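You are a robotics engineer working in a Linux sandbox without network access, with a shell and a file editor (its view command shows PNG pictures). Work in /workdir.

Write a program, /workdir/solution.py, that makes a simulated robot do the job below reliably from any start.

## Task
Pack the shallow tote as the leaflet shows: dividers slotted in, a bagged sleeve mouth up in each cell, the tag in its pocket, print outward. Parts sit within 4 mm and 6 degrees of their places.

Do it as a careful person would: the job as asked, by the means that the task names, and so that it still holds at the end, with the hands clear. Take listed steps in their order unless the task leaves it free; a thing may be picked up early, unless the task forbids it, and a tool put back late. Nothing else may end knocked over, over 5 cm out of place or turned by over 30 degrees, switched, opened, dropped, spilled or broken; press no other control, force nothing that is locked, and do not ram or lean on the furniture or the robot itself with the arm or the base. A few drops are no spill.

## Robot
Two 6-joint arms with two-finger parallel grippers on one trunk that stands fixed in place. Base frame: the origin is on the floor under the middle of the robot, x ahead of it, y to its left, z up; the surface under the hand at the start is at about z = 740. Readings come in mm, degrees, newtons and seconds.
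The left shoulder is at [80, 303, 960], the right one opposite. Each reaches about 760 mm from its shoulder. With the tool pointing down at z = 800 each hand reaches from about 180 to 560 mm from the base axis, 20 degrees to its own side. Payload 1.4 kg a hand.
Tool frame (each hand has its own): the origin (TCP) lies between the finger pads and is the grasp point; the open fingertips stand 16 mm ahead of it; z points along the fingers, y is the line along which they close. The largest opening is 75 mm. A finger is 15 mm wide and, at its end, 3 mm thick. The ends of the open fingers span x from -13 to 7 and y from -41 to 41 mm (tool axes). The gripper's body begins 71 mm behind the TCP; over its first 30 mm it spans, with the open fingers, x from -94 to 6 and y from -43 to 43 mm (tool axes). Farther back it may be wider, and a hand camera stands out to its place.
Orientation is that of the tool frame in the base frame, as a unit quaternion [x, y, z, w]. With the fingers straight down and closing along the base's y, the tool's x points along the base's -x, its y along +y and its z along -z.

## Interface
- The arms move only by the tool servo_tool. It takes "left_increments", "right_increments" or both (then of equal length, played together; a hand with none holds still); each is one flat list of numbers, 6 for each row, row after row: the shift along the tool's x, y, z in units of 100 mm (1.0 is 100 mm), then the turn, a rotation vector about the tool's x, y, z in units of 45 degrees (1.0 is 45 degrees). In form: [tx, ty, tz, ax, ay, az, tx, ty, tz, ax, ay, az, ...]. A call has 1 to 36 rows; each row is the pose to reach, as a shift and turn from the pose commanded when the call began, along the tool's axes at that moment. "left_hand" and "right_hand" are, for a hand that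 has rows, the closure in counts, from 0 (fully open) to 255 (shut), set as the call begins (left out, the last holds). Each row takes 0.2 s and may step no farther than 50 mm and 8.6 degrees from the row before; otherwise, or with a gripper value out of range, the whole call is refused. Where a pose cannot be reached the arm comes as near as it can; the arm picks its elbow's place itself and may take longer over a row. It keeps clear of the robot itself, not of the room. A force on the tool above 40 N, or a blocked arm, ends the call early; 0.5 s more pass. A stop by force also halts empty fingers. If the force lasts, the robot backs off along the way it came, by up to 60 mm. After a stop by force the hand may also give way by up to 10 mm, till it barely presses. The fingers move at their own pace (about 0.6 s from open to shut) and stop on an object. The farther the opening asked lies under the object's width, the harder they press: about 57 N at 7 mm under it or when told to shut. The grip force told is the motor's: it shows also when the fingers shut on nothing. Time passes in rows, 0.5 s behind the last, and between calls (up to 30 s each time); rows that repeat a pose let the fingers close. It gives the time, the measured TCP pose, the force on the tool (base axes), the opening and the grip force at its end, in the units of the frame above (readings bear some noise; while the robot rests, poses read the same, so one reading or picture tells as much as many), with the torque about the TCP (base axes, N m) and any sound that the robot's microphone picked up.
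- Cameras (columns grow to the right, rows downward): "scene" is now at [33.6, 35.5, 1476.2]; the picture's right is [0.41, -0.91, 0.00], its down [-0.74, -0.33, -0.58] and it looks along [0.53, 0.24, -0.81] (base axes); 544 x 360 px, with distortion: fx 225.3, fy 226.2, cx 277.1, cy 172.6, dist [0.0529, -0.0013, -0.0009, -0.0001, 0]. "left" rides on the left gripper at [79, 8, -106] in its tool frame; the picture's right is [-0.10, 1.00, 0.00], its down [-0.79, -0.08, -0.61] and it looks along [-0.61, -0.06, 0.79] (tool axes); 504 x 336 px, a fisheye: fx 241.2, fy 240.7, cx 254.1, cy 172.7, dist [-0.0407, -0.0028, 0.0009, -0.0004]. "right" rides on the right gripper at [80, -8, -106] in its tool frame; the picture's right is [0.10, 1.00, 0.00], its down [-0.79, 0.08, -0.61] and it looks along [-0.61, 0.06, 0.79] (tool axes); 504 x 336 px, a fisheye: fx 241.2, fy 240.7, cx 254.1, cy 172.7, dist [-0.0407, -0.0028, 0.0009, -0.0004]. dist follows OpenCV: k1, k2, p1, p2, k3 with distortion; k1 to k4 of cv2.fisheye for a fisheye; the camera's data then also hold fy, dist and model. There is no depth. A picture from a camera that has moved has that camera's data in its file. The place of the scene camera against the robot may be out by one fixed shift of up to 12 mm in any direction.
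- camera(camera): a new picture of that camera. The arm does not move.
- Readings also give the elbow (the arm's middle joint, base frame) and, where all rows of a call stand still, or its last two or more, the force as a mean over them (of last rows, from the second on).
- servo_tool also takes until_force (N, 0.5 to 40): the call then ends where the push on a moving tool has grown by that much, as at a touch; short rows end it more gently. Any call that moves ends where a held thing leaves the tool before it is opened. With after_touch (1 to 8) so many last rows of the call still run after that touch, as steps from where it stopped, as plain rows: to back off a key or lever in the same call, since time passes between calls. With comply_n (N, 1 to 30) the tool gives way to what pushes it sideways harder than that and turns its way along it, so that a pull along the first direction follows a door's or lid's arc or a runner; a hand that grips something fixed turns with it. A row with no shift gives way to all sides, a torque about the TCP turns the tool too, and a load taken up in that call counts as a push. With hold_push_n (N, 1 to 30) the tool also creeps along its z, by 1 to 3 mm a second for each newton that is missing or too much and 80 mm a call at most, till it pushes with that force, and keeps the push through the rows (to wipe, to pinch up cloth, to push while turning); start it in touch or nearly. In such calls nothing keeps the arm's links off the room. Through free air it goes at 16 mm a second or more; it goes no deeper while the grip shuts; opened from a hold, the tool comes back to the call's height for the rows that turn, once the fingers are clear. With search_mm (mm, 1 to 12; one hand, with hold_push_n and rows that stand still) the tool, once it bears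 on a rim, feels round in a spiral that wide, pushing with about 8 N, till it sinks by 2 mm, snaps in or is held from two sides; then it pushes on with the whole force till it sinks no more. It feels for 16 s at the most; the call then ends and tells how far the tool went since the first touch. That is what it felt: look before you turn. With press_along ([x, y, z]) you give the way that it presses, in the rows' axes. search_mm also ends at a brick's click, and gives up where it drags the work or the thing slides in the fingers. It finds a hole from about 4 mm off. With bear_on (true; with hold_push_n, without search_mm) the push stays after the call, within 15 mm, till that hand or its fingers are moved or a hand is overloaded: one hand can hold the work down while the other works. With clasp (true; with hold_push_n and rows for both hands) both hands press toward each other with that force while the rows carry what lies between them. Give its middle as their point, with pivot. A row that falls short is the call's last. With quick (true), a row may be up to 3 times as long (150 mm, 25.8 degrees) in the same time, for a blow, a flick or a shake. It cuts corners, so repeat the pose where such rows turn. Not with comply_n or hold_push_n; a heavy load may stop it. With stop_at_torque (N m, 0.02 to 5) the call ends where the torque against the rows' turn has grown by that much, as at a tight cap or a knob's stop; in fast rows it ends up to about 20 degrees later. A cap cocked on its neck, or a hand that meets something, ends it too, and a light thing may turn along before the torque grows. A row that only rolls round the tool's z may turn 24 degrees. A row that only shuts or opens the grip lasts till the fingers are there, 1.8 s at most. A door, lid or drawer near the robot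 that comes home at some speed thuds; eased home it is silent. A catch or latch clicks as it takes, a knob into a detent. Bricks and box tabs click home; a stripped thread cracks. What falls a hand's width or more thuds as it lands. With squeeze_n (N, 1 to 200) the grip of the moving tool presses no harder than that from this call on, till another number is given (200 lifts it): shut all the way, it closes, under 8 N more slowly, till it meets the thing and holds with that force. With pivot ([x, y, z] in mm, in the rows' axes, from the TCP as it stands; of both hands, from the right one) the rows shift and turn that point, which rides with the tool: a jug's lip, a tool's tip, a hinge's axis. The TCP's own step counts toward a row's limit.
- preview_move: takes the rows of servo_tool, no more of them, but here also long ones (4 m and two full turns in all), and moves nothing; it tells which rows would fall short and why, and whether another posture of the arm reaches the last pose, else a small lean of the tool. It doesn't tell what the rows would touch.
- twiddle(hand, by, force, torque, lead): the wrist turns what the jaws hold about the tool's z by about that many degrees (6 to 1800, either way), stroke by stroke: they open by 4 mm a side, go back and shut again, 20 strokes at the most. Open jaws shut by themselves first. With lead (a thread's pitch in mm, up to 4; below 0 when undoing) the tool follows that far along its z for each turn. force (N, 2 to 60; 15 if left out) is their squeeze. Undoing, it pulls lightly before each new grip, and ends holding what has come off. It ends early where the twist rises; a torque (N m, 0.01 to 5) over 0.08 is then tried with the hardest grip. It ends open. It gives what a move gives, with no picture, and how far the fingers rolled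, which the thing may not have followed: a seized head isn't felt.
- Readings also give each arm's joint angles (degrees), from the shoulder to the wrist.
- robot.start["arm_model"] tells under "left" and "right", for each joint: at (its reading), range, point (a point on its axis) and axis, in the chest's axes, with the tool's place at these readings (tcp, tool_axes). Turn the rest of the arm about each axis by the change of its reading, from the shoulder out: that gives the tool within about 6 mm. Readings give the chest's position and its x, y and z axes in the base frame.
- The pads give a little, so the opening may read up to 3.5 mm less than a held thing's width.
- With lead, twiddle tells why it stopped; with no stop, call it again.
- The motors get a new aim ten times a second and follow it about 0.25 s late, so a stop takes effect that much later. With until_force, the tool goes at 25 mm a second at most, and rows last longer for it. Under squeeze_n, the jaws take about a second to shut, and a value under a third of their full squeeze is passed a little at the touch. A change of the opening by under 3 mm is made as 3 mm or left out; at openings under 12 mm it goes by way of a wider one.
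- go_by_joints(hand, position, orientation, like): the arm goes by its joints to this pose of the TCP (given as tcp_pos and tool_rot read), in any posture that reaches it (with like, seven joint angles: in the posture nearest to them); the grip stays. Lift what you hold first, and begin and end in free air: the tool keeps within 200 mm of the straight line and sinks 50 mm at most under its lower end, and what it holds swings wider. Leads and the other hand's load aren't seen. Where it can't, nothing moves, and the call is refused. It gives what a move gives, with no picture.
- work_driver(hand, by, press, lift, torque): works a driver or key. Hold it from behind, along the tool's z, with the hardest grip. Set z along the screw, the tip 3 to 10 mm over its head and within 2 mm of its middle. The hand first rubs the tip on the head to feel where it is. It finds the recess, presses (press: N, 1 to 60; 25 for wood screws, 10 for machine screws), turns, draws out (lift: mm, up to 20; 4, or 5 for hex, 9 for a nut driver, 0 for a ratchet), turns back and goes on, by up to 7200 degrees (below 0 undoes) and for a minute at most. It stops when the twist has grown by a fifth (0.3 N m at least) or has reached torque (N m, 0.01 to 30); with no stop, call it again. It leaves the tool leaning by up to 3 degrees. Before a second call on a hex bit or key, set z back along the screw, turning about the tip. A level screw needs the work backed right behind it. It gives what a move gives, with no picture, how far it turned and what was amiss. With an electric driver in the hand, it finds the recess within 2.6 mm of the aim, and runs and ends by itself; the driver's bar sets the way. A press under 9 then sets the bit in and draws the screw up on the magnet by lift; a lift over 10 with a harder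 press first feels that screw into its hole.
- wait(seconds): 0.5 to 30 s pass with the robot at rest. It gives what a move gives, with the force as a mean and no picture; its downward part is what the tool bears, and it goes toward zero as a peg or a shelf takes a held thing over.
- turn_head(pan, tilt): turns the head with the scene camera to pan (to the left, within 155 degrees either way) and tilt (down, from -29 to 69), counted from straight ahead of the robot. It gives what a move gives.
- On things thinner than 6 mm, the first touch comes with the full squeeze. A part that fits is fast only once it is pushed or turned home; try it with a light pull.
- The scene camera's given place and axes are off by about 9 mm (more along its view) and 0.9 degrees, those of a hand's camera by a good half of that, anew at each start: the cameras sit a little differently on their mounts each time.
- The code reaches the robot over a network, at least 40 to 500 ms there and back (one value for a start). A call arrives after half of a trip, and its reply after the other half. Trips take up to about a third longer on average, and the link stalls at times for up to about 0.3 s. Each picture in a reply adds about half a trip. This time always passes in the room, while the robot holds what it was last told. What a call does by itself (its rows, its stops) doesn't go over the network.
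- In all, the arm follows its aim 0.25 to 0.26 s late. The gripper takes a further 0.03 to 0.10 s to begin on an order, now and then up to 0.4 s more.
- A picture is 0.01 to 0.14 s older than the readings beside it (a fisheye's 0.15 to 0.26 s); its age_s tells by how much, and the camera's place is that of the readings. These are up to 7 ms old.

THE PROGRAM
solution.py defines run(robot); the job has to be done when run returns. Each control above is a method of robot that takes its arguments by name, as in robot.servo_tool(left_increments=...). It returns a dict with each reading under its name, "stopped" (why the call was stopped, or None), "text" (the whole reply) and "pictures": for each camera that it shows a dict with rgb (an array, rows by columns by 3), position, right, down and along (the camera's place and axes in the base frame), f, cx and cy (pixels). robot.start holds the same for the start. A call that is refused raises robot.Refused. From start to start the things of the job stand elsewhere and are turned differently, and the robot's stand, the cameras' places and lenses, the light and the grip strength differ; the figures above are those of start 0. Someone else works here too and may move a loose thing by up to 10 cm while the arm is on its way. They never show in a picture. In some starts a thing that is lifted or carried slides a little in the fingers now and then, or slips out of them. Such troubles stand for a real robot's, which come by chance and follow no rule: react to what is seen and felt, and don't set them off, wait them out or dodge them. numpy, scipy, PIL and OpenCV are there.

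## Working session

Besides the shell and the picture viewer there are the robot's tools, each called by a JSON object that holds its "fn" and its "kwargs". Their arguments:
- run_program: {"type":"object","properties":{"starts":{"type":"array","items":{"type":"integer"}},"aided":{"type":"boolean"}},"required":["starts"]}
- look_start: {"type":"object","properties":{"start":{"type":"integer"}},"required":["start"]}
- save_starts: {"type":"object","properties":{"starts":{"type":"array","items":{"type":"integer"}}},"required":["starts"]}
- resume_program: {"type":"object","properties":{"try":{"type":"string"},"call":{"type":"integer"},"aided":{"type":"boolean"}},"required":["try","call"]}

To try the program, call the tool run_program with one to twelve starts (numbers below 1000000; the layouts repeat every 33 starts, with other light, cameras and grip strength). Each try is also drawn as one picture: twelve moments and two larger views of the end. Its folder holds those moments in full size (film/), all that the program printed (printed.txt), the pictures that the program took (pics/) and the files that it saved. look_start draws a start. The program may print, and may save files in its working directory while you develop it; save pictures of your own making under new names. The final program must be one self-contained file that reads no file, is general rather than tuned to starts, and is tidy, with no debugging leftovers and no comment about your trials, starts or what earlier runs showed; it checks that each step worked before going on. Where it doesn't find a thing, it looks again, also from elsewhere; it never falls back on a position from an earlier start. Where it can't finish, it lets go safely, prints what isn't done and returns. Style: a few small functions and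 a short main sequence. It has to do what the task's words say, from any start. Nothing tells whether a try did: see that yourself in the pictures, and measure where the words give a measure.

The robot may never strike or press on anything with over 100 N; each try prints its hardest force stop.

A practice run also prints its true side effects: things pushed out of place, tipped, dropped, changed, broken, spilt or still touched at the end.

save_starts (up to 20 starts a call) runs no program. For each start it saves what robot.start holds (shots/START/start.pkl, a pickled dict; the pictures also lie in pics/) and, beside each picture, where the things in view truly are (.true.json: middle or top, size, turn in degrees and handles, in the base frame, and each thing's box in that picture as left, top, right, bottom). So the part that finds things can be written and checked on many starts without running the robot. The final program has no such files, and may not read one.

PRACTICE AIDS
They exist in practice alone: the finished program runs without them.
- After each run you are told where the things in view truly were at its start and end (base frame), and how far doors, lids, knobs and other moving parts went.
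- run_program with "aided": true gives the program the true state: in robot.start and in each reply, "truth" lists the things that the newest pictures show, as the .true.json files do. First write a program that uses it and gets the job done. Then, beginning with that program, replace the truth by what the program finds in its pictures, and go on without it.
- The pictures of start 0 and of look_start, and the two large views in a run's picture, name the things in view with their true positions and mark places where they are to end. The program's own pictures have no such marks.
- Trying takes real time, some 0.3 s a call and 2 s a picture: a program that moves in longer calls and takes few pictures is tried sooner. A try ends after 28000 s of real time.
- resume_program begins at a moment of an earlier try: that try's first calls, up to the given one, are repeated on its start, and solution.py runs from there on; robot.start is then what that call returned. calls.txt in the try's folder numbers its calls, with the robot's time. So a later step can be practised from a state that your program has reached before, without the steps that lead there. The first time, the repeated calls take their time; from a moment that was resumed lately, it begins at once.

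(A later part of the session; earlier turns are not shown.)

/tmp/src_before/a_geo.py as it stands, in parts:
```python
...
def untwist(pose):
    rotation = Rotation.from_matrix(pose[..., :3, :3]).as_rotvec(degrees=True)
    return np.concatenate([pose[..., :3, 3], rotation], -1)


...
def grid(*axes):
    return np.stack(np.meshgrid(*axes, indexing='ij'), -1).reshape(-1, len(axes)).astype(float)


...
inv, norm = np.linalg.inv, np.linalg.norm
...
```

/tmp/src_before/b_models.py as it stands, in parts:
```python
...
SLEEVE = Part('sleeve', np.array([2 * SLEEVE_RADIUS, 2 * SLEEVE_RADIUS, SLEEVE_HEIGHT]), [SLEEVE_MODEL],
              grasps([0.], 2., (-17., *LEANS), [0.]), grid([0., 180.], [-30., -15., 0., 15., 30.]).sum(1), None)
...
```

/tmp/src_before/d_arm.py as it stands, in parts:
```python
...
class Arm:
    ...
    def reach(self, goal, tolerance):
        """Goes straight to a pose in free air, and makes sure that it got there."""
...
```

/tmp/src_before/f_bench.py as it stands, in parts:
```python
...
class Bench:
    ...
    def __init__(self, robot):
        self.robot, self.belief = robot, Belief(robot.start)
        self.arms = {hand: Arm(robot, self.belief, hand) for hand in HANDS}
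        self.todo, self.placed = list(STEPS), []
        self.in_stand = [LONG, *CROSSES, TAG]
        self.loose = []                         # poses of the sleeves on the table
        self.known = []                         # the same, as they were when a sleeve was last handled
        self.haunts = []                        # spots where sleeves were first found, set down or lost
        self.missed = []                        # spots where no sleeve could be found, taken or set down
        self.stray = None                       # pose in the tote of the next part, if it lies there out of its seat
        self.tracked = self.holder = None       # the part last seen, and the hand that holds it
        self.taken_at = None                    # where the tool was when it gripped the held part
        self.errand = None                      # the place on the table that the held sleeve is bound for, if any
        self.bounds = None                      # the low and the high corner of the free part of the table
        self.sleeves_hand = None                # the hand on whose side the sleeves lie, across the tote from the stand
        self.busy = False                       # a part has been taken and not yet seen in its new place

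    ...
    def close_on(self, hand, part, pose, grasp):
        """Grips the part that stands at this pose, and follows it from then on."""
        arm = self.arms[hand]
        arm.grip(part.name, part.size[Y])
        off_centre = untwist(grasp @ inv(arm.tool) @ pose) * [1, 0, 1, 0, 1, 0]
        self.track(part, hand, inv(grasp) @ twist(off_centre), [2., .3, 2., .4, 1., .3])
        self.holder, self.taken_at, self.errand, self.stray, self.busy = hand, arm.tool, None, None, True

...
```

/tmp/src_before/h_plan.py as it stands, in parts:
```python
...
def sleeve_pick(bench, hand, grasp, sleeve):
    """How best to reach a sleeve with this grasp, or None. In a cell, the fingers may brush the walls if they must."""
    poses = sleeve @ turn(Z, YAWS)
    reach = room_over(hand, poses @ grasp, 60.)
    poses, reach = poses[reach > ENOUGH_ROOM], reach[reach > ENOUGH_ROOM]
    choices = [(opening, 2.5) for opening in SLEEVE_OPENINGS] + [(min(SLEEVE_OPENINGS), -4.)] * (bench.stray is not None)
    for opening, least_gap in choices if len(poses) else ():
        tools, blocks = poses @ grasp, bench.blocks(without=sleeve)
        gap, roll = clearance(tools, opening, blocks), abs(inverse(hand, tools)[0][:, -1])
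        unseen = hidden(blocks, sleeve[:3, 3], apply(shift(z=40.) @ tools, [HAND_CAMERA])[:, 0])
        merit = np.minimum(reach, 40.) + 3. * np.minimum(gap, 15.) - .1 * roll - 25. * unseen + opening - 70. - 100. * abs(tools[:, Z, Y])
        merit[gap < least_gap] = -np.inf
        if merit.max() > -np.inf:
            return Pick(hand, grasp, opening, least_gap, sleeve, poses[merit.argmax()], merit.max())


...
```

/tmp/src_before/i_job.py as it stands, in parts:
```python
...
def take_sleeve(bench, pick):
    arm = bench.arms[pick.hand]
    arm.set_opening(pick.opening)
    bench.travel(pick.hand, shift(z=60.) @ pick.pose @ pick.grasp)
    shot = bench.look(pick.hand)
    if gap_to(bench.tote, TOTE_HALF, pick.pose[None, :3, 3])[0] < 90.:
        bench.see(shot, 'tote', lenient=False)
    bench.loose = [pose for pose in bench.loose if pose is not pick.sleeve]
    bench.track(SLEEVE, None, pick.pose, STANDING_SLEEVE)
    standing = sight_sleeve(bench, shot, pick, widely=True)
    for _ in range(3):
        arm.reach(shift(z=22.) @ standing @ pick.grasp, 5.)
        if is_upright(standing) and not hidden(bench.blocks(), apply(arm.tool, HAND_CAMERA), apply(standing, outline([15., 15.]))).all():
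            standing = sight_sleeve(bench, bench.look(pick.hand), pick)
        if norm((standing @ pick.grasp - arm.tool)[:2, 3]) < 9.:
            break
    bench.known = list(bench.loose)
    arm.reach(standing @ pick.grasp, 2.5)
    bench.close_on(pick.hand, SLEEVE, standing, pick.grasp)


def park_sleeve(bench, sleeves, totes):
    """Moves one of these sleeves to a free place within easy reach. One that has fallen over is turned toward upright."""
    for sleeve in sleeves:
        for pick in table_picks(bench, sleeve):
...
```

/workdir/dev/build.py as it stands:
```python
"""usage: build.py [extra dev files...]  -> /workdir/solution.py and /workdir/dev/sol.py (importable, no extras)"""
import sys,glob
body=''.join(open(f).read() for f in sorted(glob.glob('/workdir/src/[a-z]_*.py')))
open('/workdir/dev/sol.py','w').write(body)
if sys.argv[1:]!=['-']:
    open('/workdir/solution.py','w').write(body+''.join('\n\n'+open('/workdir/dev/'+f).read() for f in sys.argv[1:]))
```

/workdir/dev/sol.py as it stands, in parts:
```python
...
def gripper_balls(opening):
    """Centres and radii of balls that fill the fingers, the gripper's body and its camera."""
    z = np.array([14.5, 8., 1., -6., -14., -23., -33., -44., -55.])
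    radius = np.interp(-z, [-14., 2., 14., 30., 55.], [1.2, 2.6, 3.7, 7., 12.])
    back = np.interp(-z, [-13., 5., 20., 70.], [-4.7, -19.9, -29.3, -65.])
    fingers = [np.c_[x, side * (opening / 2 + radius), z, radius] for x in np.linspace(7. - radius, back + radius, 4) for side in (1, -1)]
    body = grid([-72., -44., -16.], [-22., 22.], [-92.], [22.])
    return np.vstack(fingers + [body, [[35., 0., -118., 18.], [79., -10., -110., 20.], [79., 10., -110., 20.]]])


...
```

```bash
cd /workdir; python - <<'E'
import sys; sys.path.insert(0,'dev'); from ed import *
sub('b_models.py',
"""    body = grid([-72., -44., -16.], [-22., 22.], [-92.], [22.])
    return np.vstack(fingers + [body, [[35.,""",
"""    sliders = grid([-86., -62.], np.outer([-1., 1.], opening / 2 + np.array([6., 23.])).ravel(), [-66.], [11.])
    body = grid([-72., -44., -16.], [-22., 22.], [-92.], [22.])
    return np.vstack(fingers + [sliders, body, [[-85., 0., -76., 11.], [35.,""")
E
grep -n -A10 "^def gripper_balls" src/b_models.py; python dev/build.py -; python dev/simplan.py 0 16 > /tmp/sp_b0.txt & (python dev/simplan.py 16 33 > /tmp/sp_b1.txt); wait; diff <(cat /tmp/sp_a?.txt | sed 's/ [0-9]*s$//') <(cat /tmp/sp_b?.txt| sed 's/ [0-9]*s$//')
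```

```text
Traceback (most recent call last):
  File "<stdin>", line 2, in <module>
  File "/workdir/dev/ed.py", line 4, in sub
    assert a in s,(f,a); s=s.replace(a,b)
           ^^^^^^
AssertionError: ('b_models.py', '    body = grid([-72., -44., -16.], [-22., 22.], [-92.], [22.])\n    return np.vstack(fingers + [body, [[35.,')
```

```bash
cd /workdir; python - <<'E'
import sys; sys.path.insert(0,'dev'); from ed import *
sub('f_bench.py',
"""    body = grid([-72., -44., -16.], [-22., 22.], [-92.], [22.])
    return np.vstack(fingers + [body, [[35.,""",
"""    sliders = grid([-86., -62.], np.outer([-1., 1.], opening / 2 + np.array([6., 23.])).ravel(), [-66.], [11.])
    body = grid([-72., -44., -16.], [-22., 22.], [-92.], [22.])
    return np.vstack(fingers + [sliders, body, [[-85., 0., -76., 11.], [35.,""")
E
grep -n -A10 "^def gripper_balls" src/f_bench.py; python dev/build.py -; python dev/simplan.py 0 16 > /tmp/sp_b0.txt & (python dev/simplan.py 16 33 > /tmp/sp_b1.txt); wait; diff <(cat /tmp/sp_a?.txt | sed 's/ [0-9]*s$//') <(cat /tmp/sp_b?.txt| sed 's/ [0-9]*s$//')
```

```text
29:def gripper_balls(opening):
30-    """Centres and radii of balls that fill the fingers, the gripper's body and its camera."""
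31-    z = np.array([14.5, 8., 1., -6., -14., -23., -33., -44., -55.])
32-    radius = np.interp(-z, [-14., 2., 14., 30., 55.], [1.2, 2.6, 3.7, 7., 12.])
33-    back = np.interp(-z, [-13., 5., 20., 70.], [-4.7, -19.9, -29.3, -65.])
34-    fingers = [np.c_[x, side * (opening / 2 + radius), z, radius] for x in np.linspace(7. - radius, back + radius, 4) for side in (1, -1)]
35-    sliders = grid([-86., -62.], np.outer([-1., 1.], opening / 2 + np.array([6., 23.])).ravel(), [-66.], [11.])
36-    body = grid([-72., -44., -16.], [-22., 22.], [-92.], [22.])
37-    return np.vstack(fingers + [sliders, body, [[-85., 0., -76., 11.], [35., 0., -118., 18.], [79., -10., -110., 20.], [79., 10., -110., 20.]]])
38-
39-
```

```bash
cd /workdir; python - <<'E'
import sys; sys.path.insert(0,'dev'); from ed import *
sub('f_bench.py',
"""        self.stray = None  """,
"""        self.fumbles = []                       # tool poses at which a sleeve could not be gripped
        self.stray = None  """,
"""    return np.vstack(fingers + [sliders, body, [[-85., 0., -76., 11.], [35., 0., -118., 18.], [79., -10., -110., 20.], [79., 10., -110., 20.]]])
""",
"""    camera = [[35., 0., -118., 18.], [79., -10., -110., 20.], [79., 10., -110., 20.]]
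    return np.vstack(fingers + [sliders, [-85., 0., -76., 11.], body, camera])
""")
sub('h_plan.py',
"""        merit[gap < least_gap] = -np.inf
""",
"""        merit -= 60. * sum(norm(untwist(inv(fumble) @ tools) * np.repeat([.4, 1.], 3), axis=1) < 14. for fumble in bench.fumbles)
        merit[gap < least_gap] = -np.inf
""")
sub('i_job.py',
"""    arm.reach(standing @ pick.grasp, 2.5)
    bench.close_on(pick.hand, SLEEVE, standing, pick.grasp)
""",
"""    try:
        arm.reach(standing @ pick.grasp, 2.5)
        bench.close_on(pick.hand, SLEEVE, standing, pick.grasp)
    except Trouble:
        bench.fumbles.append(standing @ pick.grasp)
        raise
""")
E
python dev/build.py log.py tip.py; python dev/simplan.py 0 3
```

```text
0 Pl0 Dl16(-120,-60,112) f f f f s s s s s s s RPl44 s f 2s
1 f f f f s s s s s s s s f 1s
2 Dr2(-15,-15,8) f f f Pl0 Dl11(-30,60,-75) f s s s s s s RPl51 s RPl51 s f 3s
```

{"fn": "run_program", "kwargs": {"starts": [16,28,5,21], "aided": true}}

```text
start 16: the program ran to its end; ended at 199 s after 82 calls; force stops 0; side effects: none; picture: runs/040_start16/film.png
truly, at the start (base frame, mm): shallow blue tote middle [539.0, -44.0, 770.0], turned -6.0 degrees; long divider middle [456.0, -271.0, 768.0], turned 12.0 degrees; cross divider middle [515.0, -307.0, 768.0], turned 12.0 degrees; cross divider middle [525.0, -354.0, 768.0], turned 12.0 degrees; cross divider middle [535.0, -401.0, 768.0], turned 12.0 degrees; green tote tag middle [365.0, -399.0, 783.0], turned -78.0 degrees; small bagged sleeve middle [459.0, 260.0, 755.0], turned 89.0 degrees; small bagged sleeve middle [402.0, 175.0, 755.0], turned -23.0 degrees; small bagged sleeve middle [340.0, 271.0, 755.0], turned 47.0 degrees; small bagged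 sleeve middle [380.0, 361.0, 755.0], turned 69.0 degrees; small bagged sleeve middle [665.0, 198.0, 755.0], turned 76.0 degrees; small bagged sleeve middle [381.0, 459.0, 755.0], turned 98.0 degrees; small bagged sleeve middle [493.0, 348.0, 755.0], turned -114.0 degrees; small bagged sleeve middle [629.0, 411.0, 755.0], turned -93.0 degrees; divider stand middle [468.0, -342.0, 753.0], turned -78.0 degrees
truly, at the end (base frame, mm): shallow blue tote middle [539.0, -44.0, 770.0], turned -6.0 degrees; long divider middle [456.0, -271.0, 768.0], turned 12.0 degrees; cross divider middle [515.0, -307.0, 768.0], turned 12.0 degrees; cross divider middle [525.0, -354.0, 768.0], turned 12.0 degrees; cross divider middle [535.0, -401.0, 768.0], turned 12.0 degrees; green tote tag middle [365.0, -399.0, 783.0], turned -78.0 degrees; small bagged sleeve middle [459.0, 260.0, 755.0], turned 89.0 degrees; small bagged sleeve middle [339.0, 120.0, 755.0], turned 138.0 degrees; small bagged sleeve middle [340.0, 271.0, 755.0], turned 47.0 degrees; small bagged sleeve middle [380.0, 361.0, 755.0], turned 69.0 degrees; small bagged sleeve middle [665.0, 198.0, 755.0], turned 76.0 degrees; small bagged sleeve middle [405.0, 491.0, 755.0], turned 121.0 degrees; small bagged sleeve middle [493.0, 348.0, 755.0], turned -114.0 degrees; small bagged sleeve middle [629.0, 411.0, 755.0], turned -93.0 degrees
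cannot tip
spoilt [335 40 764] 90
spoilt [380 475 764] 90
t104 inspect 3 views: up 0.29 inv 0.22 lying 0.49 (rev 0.39) -> (array([388, 478, 764]), 90) truth [391.0, 472.0, 764.0] 90
t119 inspect 3 views: up 0.31 inv 0.23 lying 0.49 (rev 0.35) -> (array([340, 32, 764]), 90) truth [339.0, 38.0, 764.0] 90
t154 inspect 3 views: up 0.47 inv 0.33 lying 0.25 (rev 0.23) -> (array([401, 495, 755]), 0) truth [405.0, 491.0, 755.0] 0
t192 inspect 3 views: up 0.46 inv 0.33 lying 0.26 (rev 0.25) -> (array([336, 116, 755]), 0) truth [339.0, 120.0, 755.0] 0
end []

start 28: the program ran to its end; ended at 357 s after 130 calls; force stops 0; side effects: none; picture: runs/040_start28/film.png
truly, at the start (base frame, mm): shallow blue tote middle [515.0, -13.0, 770.0], turned 79.0 degrees; long divider middle [453.0, -252.0, 768.0], turned -10.0 degrees; cross divider middle [494.0, -308.0, 768.0], turned -10.0 degrees; cross divider middle [486.0, -355.0, 768.0], turned -10.0 degrees; cross divider middle [478.0, -403.0, 768.0], turned -10.0 degrees; green tote tag middle [322.0, -338.0, 783.0], turned -100.0 degrees; small bagged sleeve middle [339.0, 60.0, 755.0], turned -162.0 degrees; small bagged sleeve middle [440.0, 242.0, 755.0], turned -142.0 degrees; small bagged sleeve middle [377.0, 359.0, 755.0], turned -125.0 degrees; small bagged sleeve middle [527.0, 331.0, 755.0], turned -84.0 degrees; small bagged sleeve middle [295.0, 245.0, 755.0], turned -155.0 degrees; small bagged sleeve middle [338.0, 471.0, 755.0], turned 79.0 degrees; small bagged sleeve middle [525.0, 202.0, 755.0], turned -113.0 degrees; small bagged sleeve middle [329.0, 163.0, 755.0], turned -108.0 degrees; divider stand middle [438.0, -323.0, 753.0], turned -100.0 degrees
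truly, at the end (base frame, mm): shallow blue tote middle [515.0, -13.0, 770.0], turned 79.0 degrees; long divider middle [453.0, -252.0, 768.0], turned -10.0 degrees; cross divider middle [494.0, -308.0, 768.0], turned -10.0 degrees; cross divider middle [486.0, -355.0, 768.0], turned -10.0 degrees; cross divider middle [478.0, -403.0, 768.0], turned -10.0 degrees; green tote tag middle [322.0, -338.0, 783.0], turned -100.0 degrees; small bagged sleeve middle [337.0, 9.0, 755.0], turned -155.0 degrees; small bagged sleeve middle [427.0, 271.0, 755.0], turned 157.0 degrees; small bagged sleeve middle [380.0, 360.0, 755.0], turned -127.0 degrees; small bagged sleeve middle [527.0, 331.0, 755.0], turned -84.0 degrees; small bagged sleeve middle [295.0, 245.0, 755.0], turned -155.0 degrees; small bagged sleeve middle [338.0, 471.0, 755.0], turned 79.0 degrees; small bagged sleeve middle [525.0, 202.0, 755.0], turned -113.0 degrees; small bagged sleeve middle [329.0, 163.0, 755.0], turned -108.0 degrees; yellow grease tin middle [365.0, -845.0, 755.0], turned -100.0 degrees; divider stand middle [438.0, -323.0, 753.0], turned -100.0 degrees
spoilt [289 38 755] 180
spoilt [409 278 764] 90
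t138 inspect 3 views: up 0.46 inv 0.57 lying 0.32 (rev 0.31) -> (array([294, 28, 755]), 180) truth [294.0, 34.0, 755.0] 180
t161 inspect 3 views: up 0.23 inv 0.22 lying 0.42 (rev 0.41) -> (array([426, 285, 764]), 90) truth [422.0, 282.0, 764.0] 90
t206 inspect 3 views: up 0.31 inv 0.26 lying 0.46 (rev 0.43) -> (array([338, 1, 764]), 90) truth [340.0, -3.0, 764.0] 90
t254 inspect 3 views: up 0.46 inv 0.33 lying 0.24 (rev 0.22) -> (array([430, 276, 755]), 0) truth [427.0, 271.0, 755.0] 0
t312 inspect 3 views: up 0.29 inv 0.25 lying 0.45 (rev 0.32) -> (array([340, -2, 764]), 90) truth [339.0, 3.0, 764.0] 90
t349 inspect 3 views: up 0.49 inv 0.34 lying 0.28 (rev 0.23) -> (array([337, 6, 755]), 0) truth [337.0, 9.0, 755.0] 0
end []

start 5: the program ran to its end; ended at 403 s after 158 calls; force stops 0; side effects: none; picture: runs/040_start5/film.png
truly, at the start (base frame, mm): shallow blue tote middle [508.0, -46.0, 770.0], turned 6.0 degrees; long divider middle [514.0, -237.0, 768.0], turned 9.0 degrees; cross divider middle [570.0, -277.0, 768.0], turned 9.0 degrees; cross divider middle [577.0, -325.0, 768.0], turned 9.0 degrees; cross divider middle [584.0, -372.0, 768.0], turned 9.0 degrees; green tote tag middle [416.0, -360.0, 783.0], turned -81.0 degrees; small bagged sleeve middle [629.0, 154.0, 755.0], turned -166.0 degrees; small bagged sleeve middle [408.0, 317.0, 755.0], turned -57.0 degrees; small bagged sleeve middle [312.0, 299.0, 755.0], turned -100.0 degrees; small bagged sleeve middle [525.0, 177.0, 755.0], turned -177.0 degrees; small bagged sleeve middle [339.0, 506.0, 755.0], turned 116.0 degrees; small bagged sleeve middle [396.0, 415.0, 755.0], turned -29.0 degrees; small bagged sleeve middle [348.0, 161.0, 755.0], turned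 152.0 degrees; small bagged sleeve middle [522.0, 371.0, 755.0], turned 112.0 degrees; divider stand middle [522.0, -309.0, 753.0], turned -81.0 degrees
truly, at the end (base frame, mm): shallow blue tote middle [508.0, -46.0, 770.0], turned 6.0 degrees; long divider middle [514.0, -237.0, 768.0], turned 9.0 degrees; cross divider middle [570.0, -277.0, 768.0], turned 9.0 degrees; cross divider middle [577.0, -325.0, 768.0], turned 9.0 degrees; cross divider middle [584.0, -372.0, 768.0], turned 9.0 degrees; green tote tag middle [416.0, -360.0, 783.0], turned -81.0 degrees; small bagged sleeve middle [629.0, 154.0, 755.0], turned -166.0 degrees; small bagged sleeve middle [476.0, 271.0, 755.0], turned -76.0 degrees; small bagged sleeve middle [312.0, 299.0, 755.0], turned -100.0 degrees; small bagged sleeve middle [526.0, 176.0, 755.0], turned -177.0 degrees; small bagged sleeve middle [339.0, 506.0, 755.0], turned 116.0 degrees; small bagged sleeve middle [470.0, 447.0, 755.0], turned 76.0 degrees; small bagged sleeve middle [348.0, 161.0, 755.0], turned 152.0 degrees; small bagged sleeve middle [522.0, 370.0, 755.0], turned 112.0 degrees
cannot tip
spoilt [403 405 764] 90
spoilt [433 300 764] 90
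t98 inspect 3 views: up 0.30 inv 0.23 lying 0.40 (rev 0.38) -> (array([411, 402, 764]), 90) truth [411.0, 406.0, 764.0] 90
t114 inspect 3 views: up 0.26 inv 0.21 lying 0.43 (rev 0.38) -> (array([440, 294, 764]), 90) truth [442.0, 304.0, 764.0] 90
t157 inspect 3 views: up 0.27 inv 0.21 lying 0.42 (rev 0.36) -> (array([424, 382, 764]), 90) truth [424.0, 389.0, 764.0] 90
t198 inspect 3 views: up 0.34 inv 0.24 lying 0.41 (rev 0.36) -> (array([456, 280, 764]), 90) truth [458.0, 291.0, 764.0] 90
t237 inspect 3 views: up 0.28 inv 0.22 lying 0.45 (rev 0.43) -> (array([421, 384, 764]), 90) truth [420.0, 389.0, 764.0] 90
t279 inspect 3 views: up 0.44 inv 0.34 lying 0.24 (rev 0.18) -> (array([472, 259, 755]), 0) truth [476.0, 271.0, 755.0] 0
t314 inspect 3 views: up 0.27 inv 0.21 lying 0.41 (rev 0.38) -> (array([424, 402, 764]), 90) truth [424.0, 407.0, 764.0] 90
t329 step 0 take_sleeve the sleeve was not gripped
Setback: the sleeve was not gripped.
t354 inspect 3 views: up 0.26 inv 0.20 lying 0.37 (rev 0.33) -> (array([490, 400, 764]), 90) truth [491.0, 407.0, 764.0] 90
t397 inspect 3 views: up 0.50 inv 0.36 lying 0.27 (rev 0.23) -> (array([470, 442, 755]), 0) truth [470.0, 447.0, 755.0] 0
end []

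start 21: the program ran to its end; ended at 305 s after 123 calls; force stops 0; side effects: none; picture: runs/040_start21/film.png
truly, at the start (base frame, mm): shallow blue tote middle [469.0, 45.0, 770.0], turned -95.0 degrees; long divider middle [439.0, -223.0, 768.0], turned -10.0 degrees; cross divider middle [480.0, -279.0, 768.0], turned -10.0 degrees; cross divider middle [472.0, -326.0, 768.0], turned -10.0 degrees; cross divider middle [464.0, -373.0, 768.0], turned -10.0 degrees; green tote tag middle [308.0, -308.0, 783.0], turned -100.0 degrees; small bagged sleeve middle [552.0, 257.0, 755.0], turned -103.0 degrees; small bagged sleeve middle [623.0, 516.0, 755.0], turned -56.0 degrees; small bagged sleeve middle [403.0, 305.0, 755.0], turned 34.0 degrees; small bagged sleeve middle [295.0, 137.0, 755.0], turned -111.0 degrees; small bagged sleeve middle [281.0, 249.0, 755.0], turned -37.0 degrees; small bagged sleeve middle [445.0, 462.0, 755.0], turned 138.0 degrees; small bagged sleeve middle [636.0, 248.0, 755.0], turned -167.0 degrees; small bagged sleeve middle [299.0, 376.0, 755.0], turned -160.0 degrees; divider stand middle [424.0, -293.0, 753.0], turned -100.0 degrees
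truly, at the end (base frame, mm): shallow blue tote middle [469.0, 45.0, 770.0], turned -95.0 degrees; long divider middle [439.0, -223.0, 768.0], turned -10.0 degrees; cross divider middle [480.0, -279.0, 768.0], turned -10.0 degrees; cross divider middle [472.0, -326.0, 768.0], turned -10.0 degrees; cross divider middle [464.0, -373.0, 768.0], turned -10.0 degrees; green tote tag middle [308.0, -308.0, 783.0], turned -100.0 degrees; small bagged sleeve middle [552.0, 257.0, 755.0], turned -103.0 degrees; small bagged sleeve middle [623.0, 516.0, 755.0], turned -56.0 degrees; small bagged sleeve middle [491.0, 340.0, 755.0], turned -2.0 degrees; small bagged sleeve middle [295.0, 137.0, 755.0], turned -111.0 degrees; small bagged sleeve middle [281.0, 249.0, 755.0], turned -37.0 degrees; small bagged sleeve middle [476.0, 465.0, 755.0], turned -20.0 degrees; small bagged sleeve middle [636.0, 248.0, 755.0], turned -167.0 degrees; small bagged sleeve middle [299.0, 376.0, 755.0], turned -160.0 degrees; yellow grease tin middle [365.0, -795.0, 755.0], turned -100.0 degrees; blue bearing box middle [320.0, -890.0, 751.0], turned -84.0 degrees
spoilt [448 446 755] 180
spoilt [493 356 764] 90
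t125 inspect 3 views: up 0.46 inv 0.53 lying 0.28 (rev 0.26) -> (array([448, 456, 755]), 180) truth [454.0, 449.0, 755.0] 180
t140 inspect 3 views: up 0.28 inv 0.21 lying 0.39 (rev 0.33) -> (array([494, 356, 764]), 90) truth [502.0, 353.0, 764.0] 90
t176 inspect 3 views: up 0.24 inv 0.18 lying 0.45 (rev 0.38) -> (array([457, 463, 764]), 90) truth [465.0, 455.0, 764.0] 90
t217 inspect 3 views: up 0.46 inv 0.31 lying 0.27 (rev 0.23) -> (array([484, 343, 755]), 0) truth [491.0, 340.0, 755.0] 0
t257 inspect 3 views: up 0.24 inv 0.24 lying 0.42 (rev 0.42) -> (array([474, 461, 764]), 90) truth [481.0, 454.0, 764.0] 90
t300 inspect 3 views: up 0.45 inv 0.30 lying 0.30 (rev 0.23) -> (array([468, 472, 755]), 0) truth [476.0, 465.0, 755.0] 0
end []
```

```bash
cd /workdir; python dev/build.py; cp solution.py dev/solution_v7.py; rm -rf dev/src_v7; cp -r src dev/src_v7; wc solution.py; sed -n 1,60p solution.py; python -m pyflakes solution.py 2>&1 | head; awk 'length>140' solution.py | wc -l; grep -n -E "open\(|pickle|truth|log\(" solution.py
```

```text
 1876 11216 90404 solution.py
"""Packs the shallow tote: the long divider, three cross dividers, a sleeve in each cell, and the tag.

Edge models of the things are fitted to the pictures, and a Kalman filter learns from the fits both where the things
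are and how far the arms and cameras are off. The tote is dragged where a seat is out of reach. Each part is watched
as it goes in and looked at once it is let go; after a setback the table is looked over afresh.
"""
import copy
from collections import namedtuple
from contextlib import suppress
from functools import partial

import cv2
import numpy as np
from scipy.sparse import coo_matrix
from scipy.sparse.csgraph import dijkstra
from scipy.spatial import cKDTree
from scipy.spatial.transform import Rotation

# Lengths are in mm and angles in degrees. Poses are 4 x 4 matrices, or arrays of them.
TABLE = 740.
HANDS = ('right', 'left')
OTHER = {'right': 'left', 'left': 'right'}
SIDE = {'right': -1., 'left': 1.}
X, Y, Z = 0, 1, 2


# ---------------------------------------------------------------- geometry

def shift(x=0., y=0., z=0.):
    offset = np.stack(np.broadcast_arrays(x, y, z), -1)
    pose = np.tile(np.eye(4), offset.shape[:-1] + (1, 1))
    pose[..., :3, 3] = offset
    return pose


def turn(axis, angle):
    angle = np.radians(angle)
    i, j = (axis + 1) % 3, (axis + 2) % 3
    pose = np.tile(np.eye(4), np.shape(angle) + (1, 1))
    pose[..., i, i] = pose[..., j, j] = np.cos(angle)
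    pose[..., j, i], pose[..., i, j] = np.sin(angle), -np.sin(angle)
    return pose


def on_table(place):
    """Pose of a thing that stands at (x, y, yaw)."""
    place = np.asarray(place, float)
    return shift(place[..., 0], place[..., 1], TABLE) @ turn(Z, place[..., 2])


def downward(yaw=0., lean=0.):
    """A tool that points down and leans toward the heading yaw, its camera trailing."""
    return turn(Z, yaw) @ turn(Y, 180. - np.asarray(lean, float))


def twist(vector):
    """Pose from a shift and a rotation vector."""
    vector = np.asarray(vector, float)
    pose = shift(vector[..., X], vector[..., Y], vector[..., Z])
    pose[..., :3, :3] = Rotation.from_rotvec(np.radians(vector[..., 3:])).as_matrix()
python3.13: No module named pyflakes
0
838:    tones = blur(np.log(top_view(shot, camera, shot.clear, 0.)[0] + 20.), 1.)
852:    tones = np.log(rgb + 20.)
862:    tones = np.log(rgb + 20.)
881:    tones, lines = np.log(brightness(shot.rgb) + 20.), sleeve_lines(apply(inv(pose), camera[:3, 3]))
```

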